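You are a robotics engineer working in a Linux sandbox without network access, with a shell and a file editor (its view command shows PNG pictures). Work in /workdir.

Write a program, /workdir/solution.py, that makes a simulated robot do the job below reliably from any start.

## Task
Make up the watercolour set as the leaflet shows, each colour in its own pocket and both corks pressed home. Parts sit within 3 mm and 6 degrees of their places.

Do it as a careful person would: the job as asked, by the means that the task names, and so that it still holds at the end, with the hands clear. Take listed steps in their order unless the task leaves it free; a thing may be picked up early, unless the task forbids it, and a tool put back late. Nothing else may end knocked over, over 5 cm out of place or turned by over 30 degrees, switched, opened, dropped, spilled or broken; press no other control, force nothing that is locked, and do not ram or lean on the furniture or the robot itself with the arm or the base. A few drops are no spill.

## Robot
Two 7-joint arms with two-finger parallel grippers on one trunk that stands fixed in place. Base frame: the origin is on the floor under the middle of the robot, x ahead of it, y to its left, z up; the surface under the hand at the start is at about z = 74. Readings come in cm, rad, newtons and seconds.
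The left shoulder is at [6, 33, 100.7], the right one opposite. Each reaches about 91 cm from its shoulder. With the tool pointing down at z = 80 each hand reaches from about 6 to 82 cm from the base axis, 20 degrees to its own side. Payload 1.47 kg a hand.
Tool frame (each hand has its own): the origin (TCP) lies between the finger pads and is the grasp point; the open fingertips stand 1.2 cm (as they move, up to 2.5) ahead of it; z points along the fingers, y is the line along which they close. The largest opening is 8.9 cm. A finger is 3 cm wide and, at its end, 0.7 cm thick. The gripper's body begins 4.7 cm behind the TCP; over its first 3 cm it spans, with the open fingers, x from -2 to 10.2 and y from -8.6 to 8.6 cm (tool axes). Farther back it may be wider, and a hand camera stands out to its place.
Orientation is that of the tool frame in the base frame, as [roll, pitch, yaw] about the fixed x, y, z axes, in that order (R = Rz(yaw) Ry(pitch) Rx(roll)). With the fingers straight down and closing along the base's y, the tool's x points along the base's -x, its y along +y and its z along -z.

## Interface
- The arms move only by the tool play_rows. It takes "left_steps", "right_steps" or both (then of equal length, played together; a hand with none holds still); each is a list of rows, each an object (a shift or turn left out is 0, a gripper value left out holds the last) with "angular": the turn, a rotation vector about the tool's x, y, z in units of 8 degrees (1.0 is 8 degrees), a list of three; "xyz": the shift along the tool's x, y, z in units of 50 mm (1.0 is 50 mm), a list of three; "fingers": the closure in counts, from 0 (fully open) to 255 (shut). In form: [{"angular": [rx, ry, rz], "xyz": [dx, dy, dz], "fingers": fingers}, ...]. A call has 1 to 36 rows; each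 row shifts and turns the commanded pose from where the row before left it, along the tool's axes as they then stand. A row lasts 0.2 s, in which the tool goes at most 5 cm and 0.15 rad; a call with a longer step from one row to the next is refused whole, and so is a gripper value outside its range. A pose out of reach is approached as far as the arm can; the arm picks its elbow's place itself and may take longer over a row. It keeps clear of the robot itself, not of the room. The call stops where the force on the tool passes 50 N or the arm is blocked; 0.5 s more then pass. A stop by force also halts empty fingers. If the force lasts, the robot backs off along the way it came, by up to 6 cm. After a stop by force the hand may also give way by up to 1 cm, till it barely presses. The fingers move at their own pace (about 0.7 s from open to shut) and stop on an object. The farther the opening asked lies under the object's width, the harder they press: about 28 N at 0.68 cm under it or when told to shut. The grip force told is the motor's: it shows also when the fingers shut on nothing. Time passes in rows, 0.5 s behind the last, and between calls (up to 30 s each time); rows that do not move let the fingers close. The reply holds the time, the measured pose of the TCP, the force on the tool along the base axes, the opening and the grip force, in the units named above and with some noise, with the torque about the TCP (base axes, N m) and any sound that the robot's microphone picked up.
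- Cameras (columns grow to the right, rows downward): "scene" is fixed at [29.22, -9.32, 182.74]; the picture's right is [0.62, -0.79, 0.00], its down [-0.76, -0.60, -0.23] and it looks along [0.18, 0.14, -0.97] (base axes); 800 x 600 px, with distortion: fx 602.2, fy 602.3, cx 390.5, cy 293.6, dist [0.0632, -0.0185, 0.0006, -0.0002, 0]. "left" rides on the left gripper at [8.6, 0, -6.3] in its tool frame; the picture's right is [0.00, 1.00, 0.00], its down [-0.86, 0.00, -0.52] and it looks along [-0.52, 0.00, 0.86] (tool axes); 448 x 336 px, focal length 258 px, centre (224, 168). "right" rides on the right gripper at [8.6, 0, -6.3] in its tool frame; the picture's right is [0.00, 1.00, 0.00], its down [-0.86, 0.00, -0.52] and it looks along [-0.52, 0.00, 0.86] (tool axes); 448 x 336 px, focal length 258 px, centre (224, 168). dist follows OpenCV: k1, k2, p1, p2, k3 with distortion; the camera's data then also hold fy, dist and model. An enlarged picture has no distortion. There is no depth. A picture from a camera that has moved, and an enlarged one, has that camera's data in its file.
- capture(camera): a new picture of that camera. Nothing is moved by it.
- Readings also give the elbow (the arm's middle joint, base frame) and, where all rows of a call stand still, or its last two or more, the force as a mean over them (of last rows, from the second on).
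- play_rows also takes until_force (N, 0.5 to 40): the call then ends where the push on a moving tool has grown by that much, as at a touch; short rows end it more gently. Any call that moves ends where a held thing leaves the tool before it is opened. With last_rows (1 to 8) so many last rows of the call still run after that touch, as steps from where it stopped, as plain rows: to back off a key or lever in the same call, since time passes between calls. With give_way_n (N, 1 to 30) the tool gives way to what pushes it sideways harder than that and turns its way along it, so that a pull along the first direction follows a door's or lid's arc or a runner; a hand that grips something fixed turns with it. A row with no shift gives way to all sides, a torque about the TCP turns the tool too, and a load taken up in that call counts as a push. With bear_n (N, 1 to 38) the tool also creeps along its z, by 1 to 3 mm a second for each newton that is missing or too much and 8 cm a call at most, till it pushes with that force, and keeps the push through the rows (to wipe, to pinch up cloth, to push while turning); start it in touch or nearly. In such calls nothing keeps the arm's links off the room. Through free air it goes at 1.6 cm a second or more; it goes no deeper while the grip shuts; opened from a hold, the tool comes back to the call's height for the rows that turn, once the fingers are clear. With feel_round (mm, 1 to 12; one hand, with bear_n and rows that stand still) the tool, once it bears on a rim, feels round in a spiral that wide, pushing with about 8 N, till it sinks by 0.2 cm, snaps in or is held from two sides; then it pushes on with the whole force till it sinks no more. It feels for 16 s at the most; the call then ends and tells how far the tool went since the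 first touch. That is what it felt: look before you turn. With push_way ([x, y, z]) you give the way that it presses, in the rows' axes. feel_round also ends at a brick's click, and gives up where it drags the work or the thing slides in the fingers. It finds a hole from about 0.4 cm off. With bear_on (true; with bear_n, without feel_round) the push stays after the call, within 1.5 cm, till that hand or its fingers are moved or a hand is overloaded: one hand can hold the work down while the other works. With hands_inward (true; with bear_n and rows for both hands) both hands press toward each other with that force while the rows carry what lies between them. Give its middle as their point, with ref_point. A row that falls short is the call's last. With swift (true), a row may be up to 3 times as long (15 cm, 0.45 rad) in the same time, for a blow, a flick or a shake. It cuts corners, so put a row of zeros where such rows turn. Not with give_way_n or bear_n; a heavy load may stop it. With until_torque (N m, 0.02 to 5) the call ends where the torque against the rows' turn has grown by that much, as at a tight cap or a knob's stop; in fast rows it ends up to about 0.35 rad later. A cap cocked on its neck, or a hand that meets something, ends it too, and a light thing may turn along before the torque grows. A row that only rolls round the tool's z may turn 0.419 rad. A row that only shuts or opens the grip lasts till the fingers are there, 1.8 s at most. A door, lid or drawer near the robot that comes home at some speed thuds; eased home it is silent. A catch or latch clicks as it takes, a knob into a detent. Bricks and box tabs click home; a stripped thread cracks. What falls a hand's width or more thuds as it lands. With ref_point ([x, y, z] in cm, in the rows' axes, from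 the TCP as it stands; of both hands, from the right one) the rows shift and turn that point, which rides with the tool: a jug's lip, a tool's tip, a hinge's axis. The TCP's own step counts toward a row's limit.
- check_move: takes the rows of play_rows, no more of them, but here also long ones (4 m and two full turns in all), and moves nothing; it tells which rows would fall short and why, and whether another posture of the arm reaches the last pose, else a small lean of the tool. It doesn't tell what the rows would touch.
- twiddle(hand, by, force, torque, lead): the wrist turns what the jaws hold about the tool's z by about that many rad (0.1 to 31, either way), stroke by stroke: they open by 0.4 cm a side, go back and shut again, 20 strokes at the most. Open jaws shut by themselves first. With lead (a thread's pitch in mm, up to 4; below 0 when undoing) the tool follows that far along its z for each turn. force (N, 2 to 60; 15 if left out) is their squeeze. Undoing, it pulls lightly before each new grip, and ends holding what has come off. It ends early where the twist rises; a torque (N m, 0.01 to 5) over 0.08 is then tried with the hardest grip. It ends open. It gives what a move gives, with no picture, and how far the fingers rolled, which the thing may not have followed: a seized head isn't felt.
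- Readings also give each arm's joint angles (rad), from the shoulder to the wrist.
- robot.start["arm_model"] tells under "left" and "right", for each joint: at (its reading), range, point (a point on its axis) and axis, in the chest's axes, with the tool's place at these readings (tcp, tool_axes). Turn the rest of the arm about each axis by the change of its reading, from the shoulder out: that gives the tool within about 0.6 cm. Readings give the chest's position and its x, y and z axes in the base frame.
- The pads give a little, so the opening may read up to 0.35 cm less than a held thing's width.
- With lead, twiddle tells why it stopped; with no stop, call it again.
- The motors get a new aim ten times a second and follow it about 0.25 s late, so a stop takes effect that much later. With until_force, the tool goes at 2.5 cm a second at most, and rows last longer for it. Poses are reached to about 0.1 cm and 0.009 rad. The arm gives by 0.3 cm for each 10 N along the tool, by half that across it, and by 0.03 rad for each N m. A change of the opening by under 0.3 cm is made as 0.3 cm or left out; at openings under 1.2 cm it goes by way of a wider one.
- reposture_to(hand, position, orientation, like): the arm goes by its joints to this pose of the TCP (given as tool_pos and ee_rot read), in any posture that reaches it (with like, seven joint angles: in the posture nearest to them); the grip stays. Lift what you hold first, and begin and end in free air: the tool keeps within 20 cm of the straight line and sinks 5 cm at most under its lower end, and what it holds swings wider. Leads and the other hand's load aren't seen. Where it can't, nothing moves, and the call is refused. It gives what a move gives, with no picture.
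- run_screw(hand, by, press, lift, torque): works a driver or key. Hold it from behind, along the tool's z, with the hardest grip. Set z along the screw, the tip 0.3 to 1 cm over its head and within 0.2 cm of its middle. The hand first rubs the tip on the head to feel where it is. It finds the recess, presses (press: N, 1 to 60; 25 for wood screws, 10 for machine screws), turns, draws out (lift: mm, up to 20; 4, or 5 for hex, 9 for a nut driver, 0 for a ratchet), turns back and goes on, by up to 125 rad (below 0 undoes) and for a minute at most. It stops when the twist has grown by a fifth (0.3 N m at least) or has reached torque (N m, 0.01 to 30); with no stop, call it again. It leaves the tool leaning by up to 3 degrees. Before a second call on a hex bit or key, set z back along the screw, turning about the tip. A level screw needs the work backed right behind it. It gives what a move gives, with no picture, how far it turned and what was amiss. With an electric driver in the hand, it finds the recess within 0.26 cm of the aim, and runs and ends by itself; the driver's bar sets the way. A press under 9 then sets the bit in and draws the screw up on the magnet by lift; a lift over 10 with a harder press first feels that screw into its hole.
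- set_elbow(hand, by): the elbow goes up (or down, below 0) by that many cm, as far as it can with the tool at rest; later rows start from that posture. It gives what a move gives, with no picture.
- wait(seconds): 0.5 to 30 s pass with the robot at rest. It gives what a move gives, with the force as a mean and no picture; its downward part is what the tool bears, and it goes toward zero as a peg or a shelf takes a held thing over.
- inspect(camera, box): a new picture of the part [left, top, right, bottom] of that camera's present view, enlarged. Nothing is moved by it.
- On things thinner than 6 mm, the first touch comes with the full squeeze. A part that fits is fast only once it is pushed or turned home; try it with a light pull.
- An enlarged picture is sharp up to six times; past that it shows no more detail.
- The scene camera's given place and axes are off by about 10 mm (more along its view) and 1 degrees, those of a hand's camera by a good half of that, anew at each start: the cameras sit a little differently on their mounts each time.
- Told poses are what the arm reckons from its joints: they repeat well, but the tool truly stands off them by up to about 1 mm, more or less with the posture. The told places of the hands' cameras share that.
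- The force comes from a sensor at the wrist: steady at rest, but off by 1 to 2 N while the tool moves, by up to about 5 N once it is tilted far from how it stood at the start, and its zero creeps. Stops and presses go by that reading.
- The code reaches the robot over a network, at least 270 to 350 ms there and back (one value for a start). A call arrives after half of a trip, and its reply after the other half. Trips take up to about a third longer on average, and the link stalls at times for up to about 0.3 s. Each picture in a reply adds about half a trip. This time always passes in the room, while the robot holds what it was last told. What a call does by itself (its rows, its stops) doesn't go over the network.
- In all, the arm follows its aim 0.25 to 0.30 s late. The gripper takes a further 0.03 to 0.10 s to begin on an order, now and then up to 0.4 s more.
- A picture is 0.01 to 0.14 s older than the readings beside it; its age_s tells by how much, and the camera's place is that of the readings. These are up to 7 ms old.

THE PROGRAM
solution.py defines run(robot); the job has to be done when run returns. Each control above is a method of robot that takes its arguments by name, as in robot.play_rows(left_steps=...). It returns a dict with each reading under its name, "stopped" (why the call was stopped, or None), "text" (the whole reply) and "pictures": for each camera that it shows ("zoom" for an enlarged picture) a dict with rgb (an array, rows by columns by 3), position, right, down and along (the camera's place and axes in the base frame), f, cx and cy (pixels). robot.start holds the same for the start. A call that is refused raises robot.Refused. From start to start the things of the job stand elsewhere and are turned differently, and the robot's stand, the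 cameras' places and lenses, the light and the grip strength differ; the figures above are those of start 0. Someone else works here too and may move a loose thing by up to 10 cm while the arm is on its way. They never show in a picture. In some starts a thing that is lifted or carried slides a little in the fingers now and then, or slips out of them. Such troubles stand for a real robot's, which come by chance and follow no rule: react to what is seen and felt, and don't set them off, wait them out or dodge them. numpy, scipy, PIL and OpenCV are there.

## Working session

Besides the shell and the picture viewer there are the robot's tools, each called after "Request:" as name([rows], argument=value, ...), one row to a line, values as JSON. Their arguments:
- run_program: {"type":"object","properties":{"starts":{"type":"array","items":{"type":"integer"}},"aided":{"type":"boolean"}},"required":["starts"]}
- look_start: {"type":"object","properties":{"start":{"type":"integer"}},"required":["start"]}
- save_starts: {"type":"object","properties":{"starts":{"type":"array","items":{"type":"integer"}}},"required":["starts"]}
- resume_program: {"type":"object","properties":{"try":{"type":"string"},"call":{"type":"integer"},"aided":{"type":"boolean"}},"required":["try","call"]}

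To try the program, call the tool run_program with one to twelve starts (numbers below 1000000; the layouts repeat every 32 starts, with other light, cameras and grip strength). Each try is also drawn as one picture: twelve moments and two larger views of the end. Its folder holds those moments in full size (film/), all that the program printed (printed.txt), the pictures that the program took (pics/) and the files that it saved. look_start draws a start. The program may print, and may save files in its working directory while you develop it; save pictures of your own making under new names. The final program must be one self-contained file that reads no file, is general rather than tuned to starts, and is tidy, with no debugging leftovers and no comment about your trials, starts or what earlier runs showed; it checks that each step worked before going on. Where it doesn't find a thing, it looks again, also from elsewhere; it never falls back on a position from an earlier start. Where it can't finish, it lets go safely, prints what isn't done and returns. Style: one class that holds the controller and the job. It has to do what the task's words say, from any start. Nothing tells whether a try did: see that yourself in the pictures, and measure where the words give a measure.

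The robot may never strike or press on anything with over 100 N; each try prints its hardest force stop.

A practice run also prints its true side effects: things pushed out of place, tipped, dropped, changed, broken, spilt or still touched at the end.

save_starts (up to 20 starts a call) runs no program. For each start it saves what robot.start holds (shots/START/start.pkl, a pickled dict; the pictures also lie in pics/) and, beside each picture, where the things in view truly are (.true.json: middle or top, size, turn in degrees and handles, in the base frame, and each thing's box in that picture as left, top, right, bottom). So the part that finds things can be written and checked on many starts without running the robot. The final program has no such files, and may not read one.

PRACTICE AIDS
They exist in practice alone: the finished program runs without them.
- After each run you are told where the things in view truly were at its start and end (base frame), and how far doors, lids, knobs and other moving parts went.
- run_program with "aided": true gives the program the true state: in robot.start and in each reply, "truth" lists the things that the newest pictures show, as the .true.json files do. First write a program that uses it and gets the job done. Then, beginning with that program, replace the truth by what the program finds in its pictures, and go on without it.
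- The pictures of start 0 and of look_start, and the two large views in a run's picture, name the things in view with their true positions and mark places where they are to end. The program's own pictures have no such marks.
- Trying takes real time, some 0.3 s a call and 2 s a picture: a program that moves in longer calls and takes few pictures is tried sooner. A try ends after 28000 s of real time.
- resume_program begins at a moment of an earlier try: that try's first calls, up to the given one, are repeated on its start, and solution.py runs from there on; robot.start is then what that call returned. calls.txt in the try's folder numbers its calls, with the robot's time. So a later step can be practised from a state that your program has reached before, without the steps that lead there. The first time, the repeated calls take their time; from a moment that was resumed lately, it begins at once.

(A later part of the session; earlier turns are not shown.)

```bash
cd /workdir && cat src/30_geom.py src/40_motion.py
```

```text
    # ------------------------------------------------------------------ geometry

    @staticmethod
    def pose(place=(0, 0, 0), turn=(0, 0, 0)):
        """The pose with this place and this rotation vector."""
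        result = np.eye(4)
        result[:3, :3] = cv2.Rodrigues(np.array(turn, float))[0]
        result[:3, 3] = place
        return result

    @staticmethod
    def apply(pose, points):
        return np.asarray(points, float) @ pose[:3, :3].T + pose[:3, 3]

    @staticmethod
    def yaw(pose):
        return np.arctan2(pose[1, 0], pose[0, 0])

    @staticmethod
    def wrap(angle, period=2 * np.pi):
        return (angle + period / 2) % period - period / 2

    def upright(self, x, y, z, yaw=0.0):
        return self.pose((x, y, z), (0, 0, yaw))

    def tool_pose(self, stance):
        x, y, z, heading, tilt = stance
        return self.upright(x, y, z, heading) @ self.pose(turn=(0, -tilt, 0)) @ np.diag([1.0, -1, -1, 1])

    @staticmethod
    def ring(radius, z, x=0.0, y=0.0, count=36):
        """Points on a level circle, each with its tangent."""
        a = np.arange(count) * 2 * np.pi / count
        return np.c_[x + radius * np.cos(a), y + radius * np.sin(a), z + 0 * a, -np.sin(a), np.cos(a), 0 * a]

    @staticmethod
    def rectangle(half_x, half_y, z, x=0.0, y=0.0, step=0.3):
        """Points on a level rectangle, each with its tangent."""
        rows = []
        for sign in (-1, 1):
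            rows += [(x + sign * half_x, y + t, z, 0, sign, 0)
                     for t in np.linspace(0.25 - half_y, half_y - 0.25, int(2 * half_y / step))]
            rows += [(x + t, y + sign * half_y, z, -sign, 0, 0)
                     for t in np.linspace(0.25 - half_x, half_x - 0.25, int(2 * half_x / step))]
        return np.array(rows)

    def top_edges(self, kind):
        """The edges on a thing's top face, in its own frame."""
        top = BODY[kind][3]
        if kind == "pan":
            return self.rectangle(1.1, 1.6, top)
        if kind == "jar":
            return np.vstack([self.ring(1.75, top), self.ring(1.36, top)])
        if kind == "cork":
            return self.ring(1.58, top)
        if kind == "dish":
            return np.vstack([self.ring(2.62, top), self.ring(2.3, top)])
        if kind == "holder":
            return self.rectangle(3.0, 3.0, top)
        edges = [self.rectangle(15.0, 7.0, top, step=0.5)]
        for part, (x, y, _) in PARTS.values():
            half_x, half_y = BODY[part][0] + 0.09, BODY[part][1] + 0.09
            if part == "pan":
                edges.append(self.rectangle(half_x, half_y, top, x, y, 0.4))
            elif part in ("jar", "dish"):
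                edges.append(self.ring(half_x, top, x, y))
        return np.vstack(edges)

    def load_edges(self, kind, camera):
        """The edges of a held part that a camera at this place sees, all in the part's own frame."""
        def facing(edges, sign=1):
            toward = camera[:2] - edges[:, :2]
            cosine = (edges[:, 4] * toward[:, 0] - edges[:, 3] * toward[:, 1]) / np.linalg.norm(toward, axis=1)
            return edges[sign * (cosine - 0.15) > 0]

        def rings(*sizes):
            return np.vstack([self.ring(radius, z, count=48) for radius, z in sizes])

        if kind == "pan":
            foot, rim, paint = (self.rectangle(1.3 - inset, 1.8 - inset, z, step=0.2)
                                for inset, z in ((0.025, 0.025), (0.04, 1.775), (0.2, 1.8)))
            return np.vstack([facing(foot), facing(rim, -1), paint])
        if kind == "jar":
            return np.vstack([facing(rings((1.89, 0))), rings((1.75, 4.0), (1.36, 4.0))])
        if kind == "dish":
            return np.vstack([facing(rings((2.59, 0.02))), rings((2.6, 1.9), (2.3, 1.9))])
        if kind == "cork":
            return np.vstack([facing(rings((1.585, 0.91))), facing(rings((1.54, 2.1)), -1)])
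        sides = [(0, y, z, 0, 0, 1) for y in (-0.59, 0.59) for z in np.arange(0.4, 4.5, 0.25)]
        arcs = rings((0.58, 0), (0.56, 8.0), (0.56, 9.6))
        return np.vstack([sides, arcs[arcs[:, 0] > 0.3]])

    def outline(self, kind, camera):
        """All edges of a part that a camera at this place sees, in the part's own frame."""
        def lines(spots, low, high):
            return np.array([(x, y, z, 0, 0, 1) for x, y in spots for z in np.arange(low + 0.2, high, 0.35)])

        if kind == "pan":
            corners = itertools.product((-1.28, 1.28), (-1.78, 1.78))
            edges = [self.rectangle(1.28, 1.78, z, step=0.4) for z in (0.0, 1.8)]
            edges += [lines(corners, 0.0, 1.8), self.rectangle(1.1, 1.6, 1.8, step=0.6)]
        else:
            mouth = {"jar": 1.36, "dish": 2.3}.get(kind)
            edges = [self.ring(mouth, CYLINDERS[kind][0][2], count=24)] if mouth else []
            for radius, low, high in CYLINDERS[kind]:
                spread = np.arccos(radius / max(np.linalg.norm(camera[:2]), radius))
                sides = np.arctan2(camera[1], camera[0]) + np.array([-spread, spread])
                edges += [self.ring(radius, z, count=int(16 * radius)) for z in (low, high)]
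                edges.append(lines(radius * np.c_[np.cos(sides), np.sin(sides)], low, high))
        edges = np.vstack(edges)
        toward = camera - edges[:, :3]
        toward /= np.linalg.norm(toward, axis=1, keepdims=True)
        x, y, z = (edges[:, None, :3] + np.geomspace(0.1, 3, 6)[:, None] * toward[:, None]).T
        if kind == "pan":
            inside = (abs(x) < 1.27) & (abs(y) < 1.77) & (abs(z - 0.9) < 0.89)
        else:
            inside = np.any([(np.hypot(x, y) < radius - 0.01) & (low + 0.01 < z) & (z < high - 0.01)
                             for radius, low, high in CYLINDERS[kind]], 0)
        return edges[~inside.any(0)]

    def hull(self, kind):
        """Points round the foot and the top of a thing's body, in its own frame."""
        half_x, half_y, radius, top = BODY[kind]
        if radius:
            return np.vstack([self.ring(radius, z, count=12)[:, :3] for z in (0, top)])
        return np.array(list(itertools.product((-half_x, 0, half_x), (-half_y, 0, half_y), (0, top))))

    # ------------------------------------------------------------------ moving

    def call(self, control, **arguments):
        reply = getattr(self.robot, control)(**arguments)
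        self.readings.update(reply)
        return reply

    def told_pose(self, hand):
        turn = Rotation.from_euler("xyz", self.readings[hand + "_ee_rot"]).as_rotvec()
        return self.pose(self.readings[hand + "_tool_pos"] + self.bias[hand], turn)

    def opening(self, hand):
        return self.readings[hand + "_opening"]

    @staticmethod
    def fingertip(opening):
        """How far the fingertips stand ahead of the TCP at this opening."""
        return np.sqrt(5.5 ** 2 - (opening / 2 - 0.9) ** 2) - 3.0

    @staticmethod
    def counts(opening):
        return int(np.clip(round(255 * (1 - opening / 8.9)), 0, 255))

    @staticmethod
    def between(stances, step, turn):
        """The way through these stances in steps of at most step cm and turn rad, without the first."""
        way = []
        for a, b in itertools.pairwise(np.array(stances, float)):
            count = int(max(np.linalg.norm((b - a)[:3]) / step, np.linalg.norm((b - a)[3:]) / turn)) + 1
            way += list(np.linspace(a, b, count + 1)[1:])
        return way

    @staticmethod
    def turn_between(a, b):
        """The rotation vector, in the axes of pose a, that leads to pose b."""
        return Rotation.from_matrix(a[:3, :3].T @ b[:3, :3]).as_rotvec()

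    def play(self, hand, poses, opening=None, give=0.4, **options):
        """Plays rows through these poses. Tells whether the call ran through and the tool got within give."""
        start = self.command[hand]
        shift, turn = (np.linalg.inv(start) @ poses[0])[:3, 3], self.turn_between(start, poses[0])
        count = int(max(np.linalg.norm(shift) / 4.9, np.linalg.norm(turn) / 0.145)) + 1
        poses = [start @ self.pose(shift * k / count, turn * k / count) for k in range(1, count)] + poses
        for first in range(0, len(poses), 36):
            chain = [self.command[hand]] + poses[first:first + 36]
            rows = [{"xyz": ((np.linalg.inv(a) @ b)[:3, 3] / 5).tolist(),
                     "angular": (np.degrees(self.turn_between(a, b)) / 8).tolist()} for a, b in itertools.pairwise(chain)]
            if opening is not None:
                rows[0]["fingers"] = self.counts(opening)
            stopped = self.call("play_rows", **{hand + "_steps": rows}, **options)["stopped"]
            told = self.told_pose(hand)
            if stopped or np.linalg.norm(told[:3, 3] - chain[-1][:3, 3]) > give:
                self.resume_from(hand, told, chain, "until_force" in options and "as was asked" in str(stopped))
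                return False
            self.command[hand] = chain[-1]
        return True

    def resume_from(self, hand, told, chain, on_line):
        """After a call that ended early, takes the commanded pose to be where the tool got."""
        place, way = told[:3, 3], (chain[-1] - chain[0])[:3, 3]
        if on_line:
            place = chain[0][:3, 3] + way * ((place - chain[0][:3, 3]) @ way) / (way @ way)
        if max(np.linalg.norm(self.turn_between(chain[0], pose)) for pose in chain) < 0.001:
            self.stance[hand] = np.r_[place, self.stance[hand][3:]]
            self.command[hand] = self.pose(place - chain[0][:3, 3]) @ chain[0]
        else:
            outward = self.outward(hand, place)
            heading = outward + self.wrap(np.arctan2(told[0, 1], -told[1, 1]) - outward)
            self.stance[hand], self.command[hand] = np.r_[place, heading, np.arctan2(told[2, 0], -told[2, 2])], told

    def move(self, hand, *stances, step=4.0, **options):
        """Moves the tool in straight lines through these stances."""
        way = self.between([self.stance[hand], *stances], step, 0.13)
        if not self.play(hand, [self.tool_pose(stance) for stance in way], **options):
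            return False
        self.stance[hand] = way[-1]
        return True

    def shift(self, hand, by, **options):
        return self.move(hand, self.stance[hand] + np.r_[by, 0, 0], **options)

    def grip(self, hand, opening):
        self.call("play_rows", **{hand + "_steps": [{"fingers": self.counts(opening)}]})

    def touch_down(self, hand, depth, force):
        """Lowers the tool gently by up to depth. Tells whether it met something."""
        return not self.shift(hand, -depth * UP, step=0.12, until_force=force)

    def joint_frames(self, hand, angles):
        """The tool's pose, and each joint's axis with a point on it, at these joint angles."""
        model = self.robot.start["arm_model"][hand]
        frame, points, axes = self.pose(self.robot.start["chest position"]), [], []
        for axis, point, reading, angle in zip(model["axis"], model["point"], model["at"], angles):
            points.append(self.apply(frame, point))
            axes.append(frame[:3, :3] @ axis)
            turn = self.pose(turn=np.multiply(axis, angle - reading))
            turn[:3, 3] = point - turn[:3, :3] @ point
            frame = frame @ turn
        tool = self.pose(model["tcp"])
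        tool[:3, :3] = np.transpose(model["tool_axes"])
        return frame @ tool, np.array(points), np.array(axes)

    def ease(self, hand, angles, stances):
        """Follows these stances as the arm does, by the least joint motion. Gives the least room that the
        joints keep to their ends, to a folded elbow and to a straight wrist."""
        low, high = np.transpose(self.robot.start["arm_model"][hand]["range"])
        low[5], high[3], least = 0.0, 3.0, np.inf
        for stance in self.between(stances, 3.0, 0.1):
            goal, (tool, points, axes) = self.tool_pose(stance), self.joint_frames(hand, angles)
            slopes = np.vstack([np.cross(axes, tool[:3, 3] - points).T / 100, axes.T])
            error = np.r_[(goal - tool)[:3, 3] / 100, tool[:3, :3] @ self.turn_between(tool, goal)]
            angles = angles + slopes.T @ np.linalg.solve(slopes @ slopes.T + 1e-4 * np.eye(6), error)
            least = min(least, *(angles - low), *(high - angles))
        return least

    def shoulder(self, hand):
        return np.add(self.robot.start["chest position"], self.robot.start["arm_model"][hand]["point"][0])

    def home(self, hand):
        return np.array([50.0, 48.0 * SIDE[hand], 108.0, 0.0, 0.0])

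    def take_posture(self, hand, swing):
        """Takes the arm home by its joints, with the elbow swung outward by so much from straight up."""
        goal = self.tool_pose(self.home(hand))

        def misfit(angles):
            tool, points, _ = self.joint_frames(hand, angles)
            arm, elbow = points[4] - points[0], points[3] - points[0]
            outward = np.cross(UP, arm) * SIDE[hand]
            upward = np.cross(arm, outward) * SIDE[hand] / np.linalg.norm(arm)
            swung = np.arctan2(elbow @ outward, elbow @ upward)
            return np.r_[tool[:3, 3] - goal[:3, 3], 10 * (tool - goal)[:3, :3].ravel(), 10 * (swung - swing)]

        like = self.home_angles[hand] = least_squares(misfit, [-1.5, 0.6, 1.6, 1.7, -0.5, 1.4, 0.3]).x
        try:
            self.call("reposture_to", hand=hand, position=goal[:3, 3].tolist(), like=like.tolist(),
                      orientation=Rotation.from_matrix(goal[:3, :3]).as_euler("xyz").tolist())
        except self.robot.Refused:
            return False
        self.command[hand], self.stance[hand] = goal, self.home(hand)
        return True

    def get_ready(self, hand):
        """Lifts the tool well clear of everything and takes it home, in a posture that leaves all joints room."""
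        start = self.told_pose(hand)
        self.command[hand], self.stance[hand] = start, np.array([45, 40 * SIDE[hand], 110, 0, 0.0])
        corners = [(*start[:3, 3], 0, 0), (*start[:2, 3], 110, 0, 0), self.stance[hand]]
        self.play(hand, [self.pose(s[:3] - start[:3, 3]) @ start for s in self.between(corners, 4.0, 1.0)])
        for swing in (0.6, 0.3, 0.6, 0.8, 0.6, 0.15, 0.6):
            if self.take_posture(hand, swing) and swing == 0.6:
                return
        self.move(hand, self.home(hand))

    def use(self, hand, *stances):
        """Makes this the hand that is out over the table (None: neither), in a fit posture for these stances."""
        if self.hand not in (None, hand):
            other = self.hand
            self.travel(other, self.home(other))
            if self.readings[other + "_joint angles"][1] < 0.2:
                self.get_ready(other)
        self.hand = hand
        if stances and not self.held:
            now = self.ease(hand, self.readings[hand + "_joint angles"], [self.stance[hand], *stances])
            if now < 0.2 and self.ease(hand, self.home_angles[hand], [self.home(hand), *stances]) > now + 0.1:
                self.note("reposture", now)
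                self.get_ready(hand)

    def travel(self, hand, goal, opening=None):
        """Takes the tool to a stance along a way that keeps it and its load clear of everything."""
        for last_try in (bool(self.held), True):
            way = self.find_way(hand, self.stance[hand], np.array(goal), max(self.opening(hand), opening or 0))
            if way is not None and self.move(hand, *way, opening=opening, step=3.0 if self.held else 4.5):
                return True
            if last_try:
                return False
            self.get_ready(hand)

    def look(self, hand, at=None):
        """A picture from the hand's camera; with at, enlarged to just take in these points."""
        if at is None:
            view = self.as_view(hand, self.call("capture", camera=hand)["pictures"][hand])
            self.bias[hand] += 0.3 * (view["tool"] - self.told_pose(hand))[:3, 3]
            off = (view["tool"] - self.command[hand])[:3, 3]
            off -= 0.6 * np.clip(off, -0.08, 0.08)
            self.command[hand] = self.pose(off) @ self.command[hand]
            self.stance[hand] = self.stance[hand] + np.r_[off, 0, 0]
            return view
        lens = self.robot.start["pictures"][hand]
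        local = self.apply(np.linalg.inv(self.told_pose(hand) @ MOUNT @ self.mount_error[hand]), at)
        pixels = local[:, :2] / local[:, 2:] * lens["f"] + (lens["cx"], lens["cy"])
        size = np.array(lens["rgb"].shape[1::-1])
        half = size * min(0.5, ((np.ptp(pixels, axis=0) / 2 + 16) / size).max())
        middle = np.clip((pixels.min(0) + pixels.max(0)) / 2, half, size - half)
        box = np.r_[middle - half, middle + half].round().astype(int).tolist()
        return self.as_view(hand, self.call("inspect", camera=hand, box=box)["pictures"]["zoom"])
```

```bash
cd /workdir && cat src/50_vision.py src/60_find.py
```

```text
    # ------------------------------------------------------------------ measuring in pictures

    def as_view(self, hand, picture):
        """A hand camera's picture, ready for measuring."""
        told = np.eye(4)
        told[:3, :3] = Rotation.from_matrix(np.c_[picture["right"], picture["down"], picture["along"]]).as_matrix()
        told[:3, 3] = picture["position"]
        lens = np.array([[picture["f"], 0, picture["cx"] - 0.5], [0, picture["f"], picture["cy"] - 0.5], [0, 0, 1]])
        view = {"hand": hand, "told": told, "lens": lens, "tool": told @ np.linalg.inv(MOUNT),
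                "image": cv2.GaussianBlur(picture["rgb"].astype(np.float32), (0, 0), 0.7),
                "free": np.ones(picture["rgb"].shape[:2], np.uint8)}
        half, tip = self.opening(hand) / 2, self.fingertip(self.opening(hand))
        for sign in (-1, 1):
            corners = [(x, sign * (half + y), z) for x in (-1.7, 1.7)
                       for y, z in ((-0.1, tip + 0.1), (0.9, tip + 0.1), (1.6, tip - 1.5), (2.6, -3), (-0.1, -3))]
            self.hide(view, self.apply(view["tool"], corners))
        return view

    def camera(self, view):
        return view["told"] @ self.mount_error[view["hand"]]

    def project(self, view, points):
        local = self.apply(np.linalg.inv(self.camera(view)), points)
        return (local / np.maximum(local[..., 2:], 0.5) @ view["lens"].T)[..., :2]

    def hide(self, view, points):
        """Rules out the part of the picture that a body with these corners covers."""
        pixels = np.clip(self.project(view, points), -4000, 4000).round().astype(np.int32)
        cv2.fillConvexPoly(view["free"], cv2.convexHull(pixels), 0)

    @staticmethod
    def sample(image, pixels):
        grid = pixels.reshape(-1, pixels.shape[-2], 2).astype(np.float32)
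        values = cv2.remap(image, grid, None, cv2.INTER_LINEAR)
        return values.reshape(pixels.shape[:-1] + image.shape[2:])

    def shown(self, view, points):
        """Which of these points the picture shows."""
        return self.sample(view["free"], self.project(view, points)) > 0

    def from_above(self, view, centre, half, z, scale):
        """The level z round centre as seen from straight above (x along rows), and where it is valid."""
        n = int(half / scale)
        plane = np.array([[scale, 0, centre[0] - n * scale], [0, scale, centre[1] - n * scale], [0, 0, z], [0, 0, 1]])
        warp = view["lens"] @ np.linalg.inv(self.camera(view))[:3] @ plane
        size, flags = (2 * n + 1, 2 * n + 1), cv2.INTER_LINEAR | cv2.WARP_INVERSE_MAP
        cols, rows = np.meshgrid(np.arange(size[0]), np.arange(size[1]))
        depth = warp[2, 0] * cols + warp[2, 1] * rows + warp[2, 2]
        valid = cv2.warpPerspective(view["free"], warp, size, flags=flags) * (depth > 1)
        image = cv2.warpPerspective(view["image"], warp, size, flags=flags)
        return image, cv2.erode(valid, np.ones((5, 5), np.uint8)), plane

    @staticmethod
    def edge_fields(image, blur, faint):
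        """Cosine and sine of twice the edges' normal angle; they fade where the slope is under faint."""
        image = cv2.GaussianBlur(np.log(image + 25), (0, 0), blur)
        gx, gy = cv2.Sobel(image, -1, 1, 0) / 8, cv2.Sobel(image, -1, 0, 1) / 8
        power = (gx * gx + gy * gy).sum(2) + faint ** 2
        return (gx * gx - gy * gy).sum(2) / power, (2 * gx * gy).sum(2) / power

    def match(self, view, kind, centre, reach, foot, least, near_yaw=None):
        """Upright poses within reach of centre at which the picture's edges run like this kind's."""
        edges, scale = self.top_edges(kind), 0.3 if kind == "block" else 0.15
        size = int(np.linalg.norm(edges[:, :2], axis=1).max() / scale) + 2
        image, valid, plane = self.from_above(view, centre, reach + (size + 3) * scale, foot + BODY[kind][3], scale)
        fields = [field * valid for field in self.edge_fields(image, 0.7, 0.035)]
        period, count = {"pan": (np.pi, 18), "holder": (np.pi / 2, 12), "block": (2 * np.pi, 120)}.get(kind, (0, 1))
        best = np.zeros(valid.shape, np.float32)
        turns = np.zeros_like(best)
        turn = period / count
        for yaw in np.arange(count) * turn if near_yaw is None else near_yaw + turn * np.arange(-1, 2):
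            cells = (self.apply(self.upright(0, 0, 0, yaw), edges[:, :3])[:, :2] / scale).round().astype(int) + size
            doubled = 2 * (np.arctan2(edges[:, 4], edges[:, 3]) + yaw)
            score = 0
            for field, weights in zip(fields, (np.cos(doubled), np.sin(doubled))):
                kernel = np.zeros((2 * size + 1, 2 * size + 1), np.float32)
                np.add.at(kernel, (cells[:, 1], cells[:, 0]), -weights / len(edges))
                score = score + cv2.filter2D(field, -1, kernel, borderType=cv2.BORDER_CONSTANT)
            turns[score > best] = yaw
            best = np.maximum(best, score)
        peaks = (best > least) & (best == cv2.dilate(best, np.ones((size, size), np.uint8)))
        found = []
        for row, col in zip(*np.nonzero(peaks)):
            x, y = (plane @ (col, row, 1))[:2]
            if np.hypot(x - centre[0], y - centre[1]) <= reach:
                found.append((float(best[row, col]), self.upright(x, y, foot, turns[row, col])))
        return sorted(found, key=lambda item: -item[0])

    def normals(self, view, pose, edges):
        """Where these edge points lie in the picture, and their normals there."""
        pixels = self.project(view, self.apply(pose, edges[:, :3]))
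        along = self.project(view, self.apply(pose, edges[:, :3] + 0.01 * edges[:, 3:])) - pixels
        return pixels, along[:, ::-1] * (1, -1) / (np.linalg.norm(along, axis=1, keepdims=True) + 1e-9)

    def agreement(self, view, fields, pose, edges, slides):
        """How well the picture's edge fields run along these edges, for each shift of their pose."""
        x, y = self.normals(view, pose, edges)[1].T
        pixels = self.project(view, self.apply(pose, edges[:, :3]) + slides[:, None])
        return np.einsum("ijk,jk->i", self.sample(fields, pixels), np.c_[x * x - y * y, 2 * x * y]) / len(edges)

    def trace(self, view, pose, edges, span):
        """Looks across each edge point, span pixels either way, for the picture's edge.

        Gives the points that have one, where it lies, its normals, and how many points were in view.
        """
        pixels, normal = self.normals(view, pose, edges)
        along = normal[:, ::-1] * (1, -1)
        steps = np.arange(-span - 1, span + 1.01, 0.5)
        line = pixels[:, None] + steps[:, None] * normal[:, None]
        profile = sum(self.sample(view["image"], line + k * along[:, None]) for k in (-1, 0, 1)) / 3
        slope = np.linalg.norm(profile[:, 2:] - profile[:, :-2], axis=2)
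        before, here, after, steps = slope[:, :-2], slope[:, 1:-1], slope[:, 2:], steps[2:-2]
        merit = here * (here >= before) * (here >= after) * np.exp(-0.5 * (steps / span) ** 2)
        pick = (np.arange(len(edges)), merit.argmax(1))
        shift = steps[pick[1]] + 0.25 * (before - after)[pick] / np.minimum((before - 2 * here + after)[pick], -1e-6)
        in_view = self.sample(view["free"], line).all(1)
        good = in_view & (merit[pick] > 1 + 0.012 * profile.mean((1, 2)))
        return edges[good, :3], (pixels + shift[:, None] * normal)[good], normal[good], in_view.sum()

    def refine(self, view, pose, edges, freedom, spans, tolerance=1.0):
        """Fits a pose to the picture's edges, held to the given one by freedom (cm and rad, own axes).

        Gives the pose, the share of the edge points in view that it explains, and these points.
        """
        freedom, change, traced, share = np.array(freedom, float), np.zeros(6), None, 0.0

        def moved(x):
            return pose @ self.pose(x[:3] * freedom[:3], x[3:] * freedom[3:])

        def misfit(x):
            return ((self.project(view, self.apply(moved(x), traced[0])) - traced[1]) * traced[2]).sum(1)

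        for span in spans:
            *traced, in_view = self.trace(view, moved(change), edges, span)
            if len(traced[0]) < 12:
                return pose, 0.0, None
            width = max(0.5, span / 4)
            for _ in range(4):
                error = misfit(change)
                slopes = np.stack([(misfit(change + step) - error) / 1e-3 for step in np.eye(6) * 1e-3], 1)
                weighted = slopes.T / (1 + (error / width) ** 2)
                change -= np.linalg.solve(weighted @ slopes + np.eye(6), weighted @ error + change)
            near = abs(misfit(change)) < tolerance
            share = near.sum() / in_view
        return moved(change), share, [item[near] for item in traced]

    def colour(self, view, pose, points):
        """The median colour at these points of a thing, as a share of the table's colour."""
        values = self.sample(view["image"], self.project(view, self.apply(pose, points[:, :3])))
        return np.median(values, 0) / self.table_colour[view["hand"]]

    # ------------------------------------------------------------------ finding things

    @staticmethod
    def kind(name):
        return PARTS[name][0] if name in PARTS else name

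    @staticmethod
    def label(name):
        """The name under which a thing is seen: the corks are alike."""
        return "cork" if name in CORKED else name

    def tint(self, colour):
        """Hue in degrees, saturation and lightness of a colour given as a share of the table's."""
        red, green, blue = np.moveaxis(np.log(colour + 0.1), -1, 0)
        a, b = red - green + 0.12, green - blue + 0.15
        return np.degrees(np.arctan2(b, a)), np.hypot(a, b), (red + green + blue) / 3

    def recognise(self, view, kind, pose):
        """The label that the colours at this pose speak for, or None."""
        top = BODY[kind][3]
        radii = {"pan": (0.6, 0), "jar": (1.58, 0.7), "cork": (1.0, 2.4), "dish": (2.45, 3.3),
                 "holder": (2.2, 0.3), "block": (1.0, 1.2)}[kind]
        zones = [self.ring(radius, top) if radius else self.rectangle(1.21, 1.71, top) for radius in radii]
        first, second = (self.tint(self.colour(view, pose, zone)) for zone in zones)
        if kind == "cork" and second[1] > first[1] - 0.08:
            return None
        fits = []
        for label, (looks_like, hue, *bounds) in LOOKS.items():
            off = 20.0 if hue is None else abs(self.wrap(first[0] - hue, 360))
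            values = (first[1], first[2], second[2] - first[2])
            if looks_like == kind and off < 24 and all(low <= v <= high for v, (low, high) in zip(values, bounds)):
                fits.append((off, label))
        return min(fits)[1] if fits else None

    def sight(self, view, kind, centre, reach, foot=TABLE, near_yaw=None):
        """The things of this kind that stand within reach of centre, the clearest first."""
        found, versions = [], [view]
        if kind == "pan":       # pale paint differs from its white rim in colour more than in lightness
            versions.append(dict(view, image=2 * view["image"] - 1.6 * view["image"].mean(2, keepdims=True)))
        for score, pose in self.match(view, kind, centre, reach, foot, 0.3 if kind == "block" else 0.42, near_yaw)[:40]:
            if self.recognise(view, kind, pose) is None:
                continue
            large = kind == "block"
            freedom = (0.5, 0.5, 1.0, 0.02, 0.02, 0.05) if large else (0.5, 0.5, 0.02, 0.001, 0.001, 0.2)
            pixel = np.linalg.norm(self.camera(view)[:3, 3] - pose[:3, 3]) / view["lens"][0, 0]
            spans = (6, 4, 3, 2) if large else (max(3, round(0.25 / pixel)), 3, 3, 2)
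            tolerance = max(1.0, 0.1 / pixel) if kind in ("jar", "cork", "holder") else 1.0
            fits = [self.refine(v, pose, self.top_edges(kind), freedom, spans, tolerance) for v in versions]
            pose, share, traced = max(fits, key=lambda fit: fit[1])
            label = self.recognise(view, kind, pose)
            if label and share > (0.35 if score > 0.7 else 0.5):
                found.append({"label": label, "pose": pose, "score": score, "merit": score * max(share, 0.5),
                              "view": view, "traced": traced})
        return sorted(found, key=lambda sighting: -sighting["merit"])

    def over_block(self, points, margin=0.0):
        return (abs(self.apply(np.linalg.inv(self.block), points)[..., :2]) < np.add(BODY["block"][:2], margin)).all(-1)

    def is_print(self, sighting):
        """Whether a sighting lies on the leaflet's picture or on the block rather than on the table."""
        kind, view = LOOKS[sighting["label"]][0], sighting["view"]
        top = self.apply(sighting["pose"], (0, 0, BODY[kind][3]))
        ray = np.linspace(top, self.camera(view)[:3, 3], 60)
        if self.leaflet is not None and self.leaflet_distance(ray).min() < 0:
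            return True
        return kind != "block" and self.over_block(top, 0.5)

    def scan(self, view, centre, reach):
        """The loose things that stand within reach of centre; of two readings of one shape, the clearer."""
        found, tops = [], []
        sightings = [s for kind in ("pan", "jar", "cork", "dish", "holder") for s in self.sight(view, kind, centre, reach)]
        for sighting in sorted(sightings, key=lambda s: -s["score"]):
            top = self.apply(sighting["pose"], BODY[LOOKS[sighting["label"]][0]][3] * UP) - self.camera(view)[:3, 3]
            apart = all(np.linalg.norm(np.cross(top, other)) > 1.8 * np.linalg.norm(other) for other in tops)
            if apart and sighting["merit"] > 0.3 and not self.is_print(sighting):
                found.append(sighting)
                tops.append(top)
        return found

    def cluster(self, sightings, labels, apart):
        """For each wanted label the group of sightings, at one spot, that speaks for it most."""
        groups = []
        for sighting in sorted(sightings, key=lambda s: -s["merit"]):
            for group in groups:
                if group[0]["label"] == sighting["label"] and self.gap(group[0]["pose"], sighting["pose"]) < apart:
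                    group.append(sighting)
                    break
            else:
                groups.append([sighting])
        labels, chosen = list(labels), []
        for group in sorted(groups, key=lambda g: -sum((s["merit"] * s["score"]) ** 2 for s in g)):
            taken = any(self.gap(group[0]["pose"], other[0]["pose"]) < 2.5 for other in chosen)
            if group[0]["label"] in labels and not taken:
                labels.remove(group[0]["label"])
                chosen.append(group)
        return chosen

    @staticmethod
    def gap(a, b):
        return np.linalg.norm(a[:2, 3] - b[:2, 3])

    def level(self, pose, foot=TABLE):
        return self.upright(*pose[:2, 3], foot, self.yaw(pose))

    def view_stance(self, target, distance, heading, tilt):
        """The stance from which the camera has the target in the middle of its picture."""
        turn = self.tool_pose((0, 0, 0, heading, tilt)) @ MOUNT
        return np.r_[np.array(target) - turn[:3, 2] * distance - turn[:3, 3], heading, tilt]

    def find_leaflet(self, views):
        """The pose of the leaflet's lower edge (x leads under the board) that the pictures bear out best."""
        def on_board(ys, zs, shade):
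            return [(z * LEAFLET_LEAN, y, z, shade) for y in ys for z in zs]

        across = np.linspace(-19, 19, 11)
        pattern = np.array(
            on_board(across, (0.9,), 1) + on_board((-19.3, -1, 1, 19.3), (2.5, 4.5, 6.5, 8.5), 1)
            + on_board((-18, -15, -12), (10, 13), 1) + on_board((-16, -13, -10, -7, -4), (2.5, 4.5, 6.5), -1.5)
            + on_board((5, 8, 11, 14), (3.5, 5, 6.5), -1.5) + on_board((-22.5, 22.5), (1, 4, 7, 10), -0.2)
            + [(x, y, 0, -0.2) for x in (-1, -3) for y in across])
        blues = [cv2.GaussianBlur(np.log(view["image"][..., 2] + 15), (0, 0), 2.5) for view in views]

        def best(xs, ys, yaws):
            spots = np.array(list(itertools.product(xs, ys, [TABLE])), np.float32)
            options = []
            for yaw in yaws:
                world, score = spots[:, None] + self.apply(self.upright(0, 0, 0, yaw), pattern[:, :3]), 0
                for view, blue in zip(views, blues):
                    pixels = self.project(view, world)
                    seen = self.sample(view["free"], pixels)
                    count = seen.sum(1, keepdims=True) + 1e-6
                    a, b = (seen * (v - (seen * v).sum(1, keepdims=True) / count)
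                            for v in (self.sample(blue, pixels), pattern[:, 3]))
                    fit = (a * b).sum(1) / np.sqrt(((a * a).sum(1) + 0.5) * ((b * b).sum(1) + 0.5))
                    score = score + fit ** 3 * count[:, 0] / len(pattern)
                options.append((score.max(), *spots[score.argmax(), :2], yaw))
            return max(options)

        score, x, y, yaw = best(np.arange(60, 105, 1.0), np.arange(-40, 41, 2.0), np.radians(np.arange(-24, 25, 4)))
        near = np.linspace(-1, 1, 9)
        score, x, y, yaw = best(x + near, y + 2 * near, yaw + 0.07 * near)
        return self.upright(x, y, TABLE, yaw) if score > 0.6 else None

    def calibrate(self, hand, groups):
        """Finds how the hand's camera truly sits, from things that it saw from several sides."""
        groups = [[s for s in group if s["view"]["hand"] == hand] for group in groups]
        groups = [group for group in groups if len(group) > 1]
        columns = [[] for _ in range(6)]
        for index, group in enumerate(groups):
            kind = LOOKS[group[0]["label"]][0]
            for s in group:
                points, pixels, normals = s["traced"]
                turn = self.yaw(s["pose"]) - self.yaw(group[0]["pose"])
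                turn -= self.wrap(turn, {"pan": np.pi, "holder": np.pi / 2, "block": 2 * np.pi}.get(kind, 1e-6))
                lens, count = s["view"]["lens"], len(points)
                values = (self.apply(self.upright(0, 0, 0, turn), points), (pixels - lens[:2, 2]) / lens[0, 0],
                          normals * lens[0, 0], [index] * count, [np.linalg.inv(s["view"]["told"])] * count,
                          [0.6 if kind == "block" else 1.0] * count)
                for column, value in zip(columns, values):
                    column.extend(value)
        if len(groups) < 2:
            return
        points, rays, normals, owner, inverse, weight = map(np.array, columns)

        def misfit(x):
            px, py, yaw = x[7:].reshape(-1, 3)[owner].T
            c, s = np.cos(yaw), np.sin(yaw)
            world = np.c_[px + c * points[:, 0] - s * points[:, 1], py + s * points[:, 0] + c * points[:, 1],
                          TABLE + x[6] + points[:, 2], 0 * c + 1]
            local = self.apply(np.linalg.inv(self.pose(x[:3], x[3:6])), np.einsum("nij,nj->ni", inverse, world)[:, :3])
            error = ((local[:, :2] / local[:, 2:] - rays) * normals).sum(1) * weight
            return np.r_[error, x[:3], x[3:6] * 50, x[6] * 10, x[9::3] - start[9::3]]

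        start = np.r_[np.zeros(7), np.ravel([(*g[0]["pose"][:2, 3], self.yaw(g[0]["pose"])) for g in groups])]
        x = start
        for width in (3.0, 0.5):
            x = least_squares(misfit, x, loss="cauchy", f_scale=width, x_scale="jac", max_nfev=25).x
        self.mount_error[hand] = self.pose(x[:3], x[3:6])

    def survey_views(self, hand, spots):
        """Pictures of the table from high up; each spot is x, y (to the hand's own side), heading and tilt."""
        self.use(hand)
        views = []
        for x, y, distance, heading, tilt in spots:
            side = SIDE[hand]
            stance = self.view_stance((x, y * side, TABLE), distance, np.radians(heading) * side, np.radians(tilt))
            if self.travel(hand, stance, opening=8.9):
                views.append(self.look(hand))
        return views

    def aim_point(self, view):
        camera = self.camera(view)
        return camera[:3, 3] + camera[:3, 2] * (TABLE - camera[2, 3]) / camera[2, 2]

    def survey(self):
        """Finds the block, the leaflet and the parts, and calibrates both hand cameras on them."""
        high = ((52, 40, 44, 0, 31), (73, 36, 44, 0, 38), (71, 8, 44, 0, 38), (50, 10, 44, 0, 31))
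        views = []
        for hand in SIDE:
            views += self.survey_views(hand, high)
            patches = [self.from_above(view, (58, 10 * SIDE[hand]), 20, TABLE, 0.5) for view in views[-len(high):]]
            self.table_colour[hand] = np.median(np.vstack([image[valid > 0] for image, valid, _ in patches]), 0)
        self.leaflet = self.find_leaflet([view for view in views if self.aim_point(view)[0] > 60])
        blocks = []
        for view in sorted(views, key=lambda v: abs(self.aim_point(v)[1])):
            if sum(s["merit"] > 0.35 for s in blocks) < 2:
                blocks += [s for s in self.sight(view, "block", self.aim_point(view), 30) if not self.is_print(s)]
        if not blocks:
            return
        self.block = self.level(max(blocks, key=lambda s: s["merit"])["pose"])
        labels = [self.label(name) for name in PARTS] + ["holder"]
        groups = self.cluster([s for view in views for s in self.scan(view, self.aim_point(view), 36)], labels, 3.0)
        self.take_in(groups)
        self.table_outline = cv2.convexHull(np.float32(
            [*(pose[:2, 3] for pose in self.loose.values()), *self.apply(self.block, self.hull("block"))[:, :2]]))
        for hand in reversed(SIDE):
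            x, y = self.calibration_spot(hand)
            turned = [(x, y, 30, heading, tilt) for heading, tilt in ((-95, 0), (-50, 30), (0, 0), (50, 30), (95, 0))]
            for view in self.survey_views(hand, turned):
                views.append(view)
                for group in groups:
                    label, pose = group[0]["label"], group[0]["pose"]
                    if self.shown(view, pose[None, :3, 3])[0]:
                        group += [s for s in self.sight(view, LOOKS[label][0], pose[:2, 3], 3.0)
                                  if s["label"] == label and s["merit"] > 0.4][:1]
        blocks = [s for view in views for s in self.sight(view, "block", self.block[:2, 3], 3.0,
                                                          near_yaw=self.yaw(self.block))[:1]]
        for hand in SIDE:
            self.calibrate(hand, groups + [blocks])
        for group in groups + [blocks]:
            best = max(group, key=lambda s: s["merit"])
            kind = LOOKS[best["label"]][0]
            again = self.sight(best["view"], kind, best["pose"][:2, 3], 2.5, near_yaw=self.yaw(best["pose"]))
            group[0] = again[0] if again else best
        self.block = self.level(blocks[0]["pose"])
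        self.loose = {}
        self.take_in(groups)

    def calibration_spot(self, hand):
        """A spot near the block (y to the hand's own side) that the hand can look at from all sides."""
        shoulder = self.shoulder(hand)[:2]
        out = self.block[:2, 3] - shoulder
        x, y = shoulder + out * min(1.0, 53.0 / np.linalg.norm(out))
        return x, y * SIDE[hand]

    def take_in(self, groups):
        """Enters these groups of sightings as the things that are still missing."""
        for group in groups:
            for name in (*PARTS, "holder"):
                if self.label(name) == group[0]["label"] and name not in self.loose and name not in self.placed:
                    self.loose[name] = self.level(group[0]["pose"])
                    break
```

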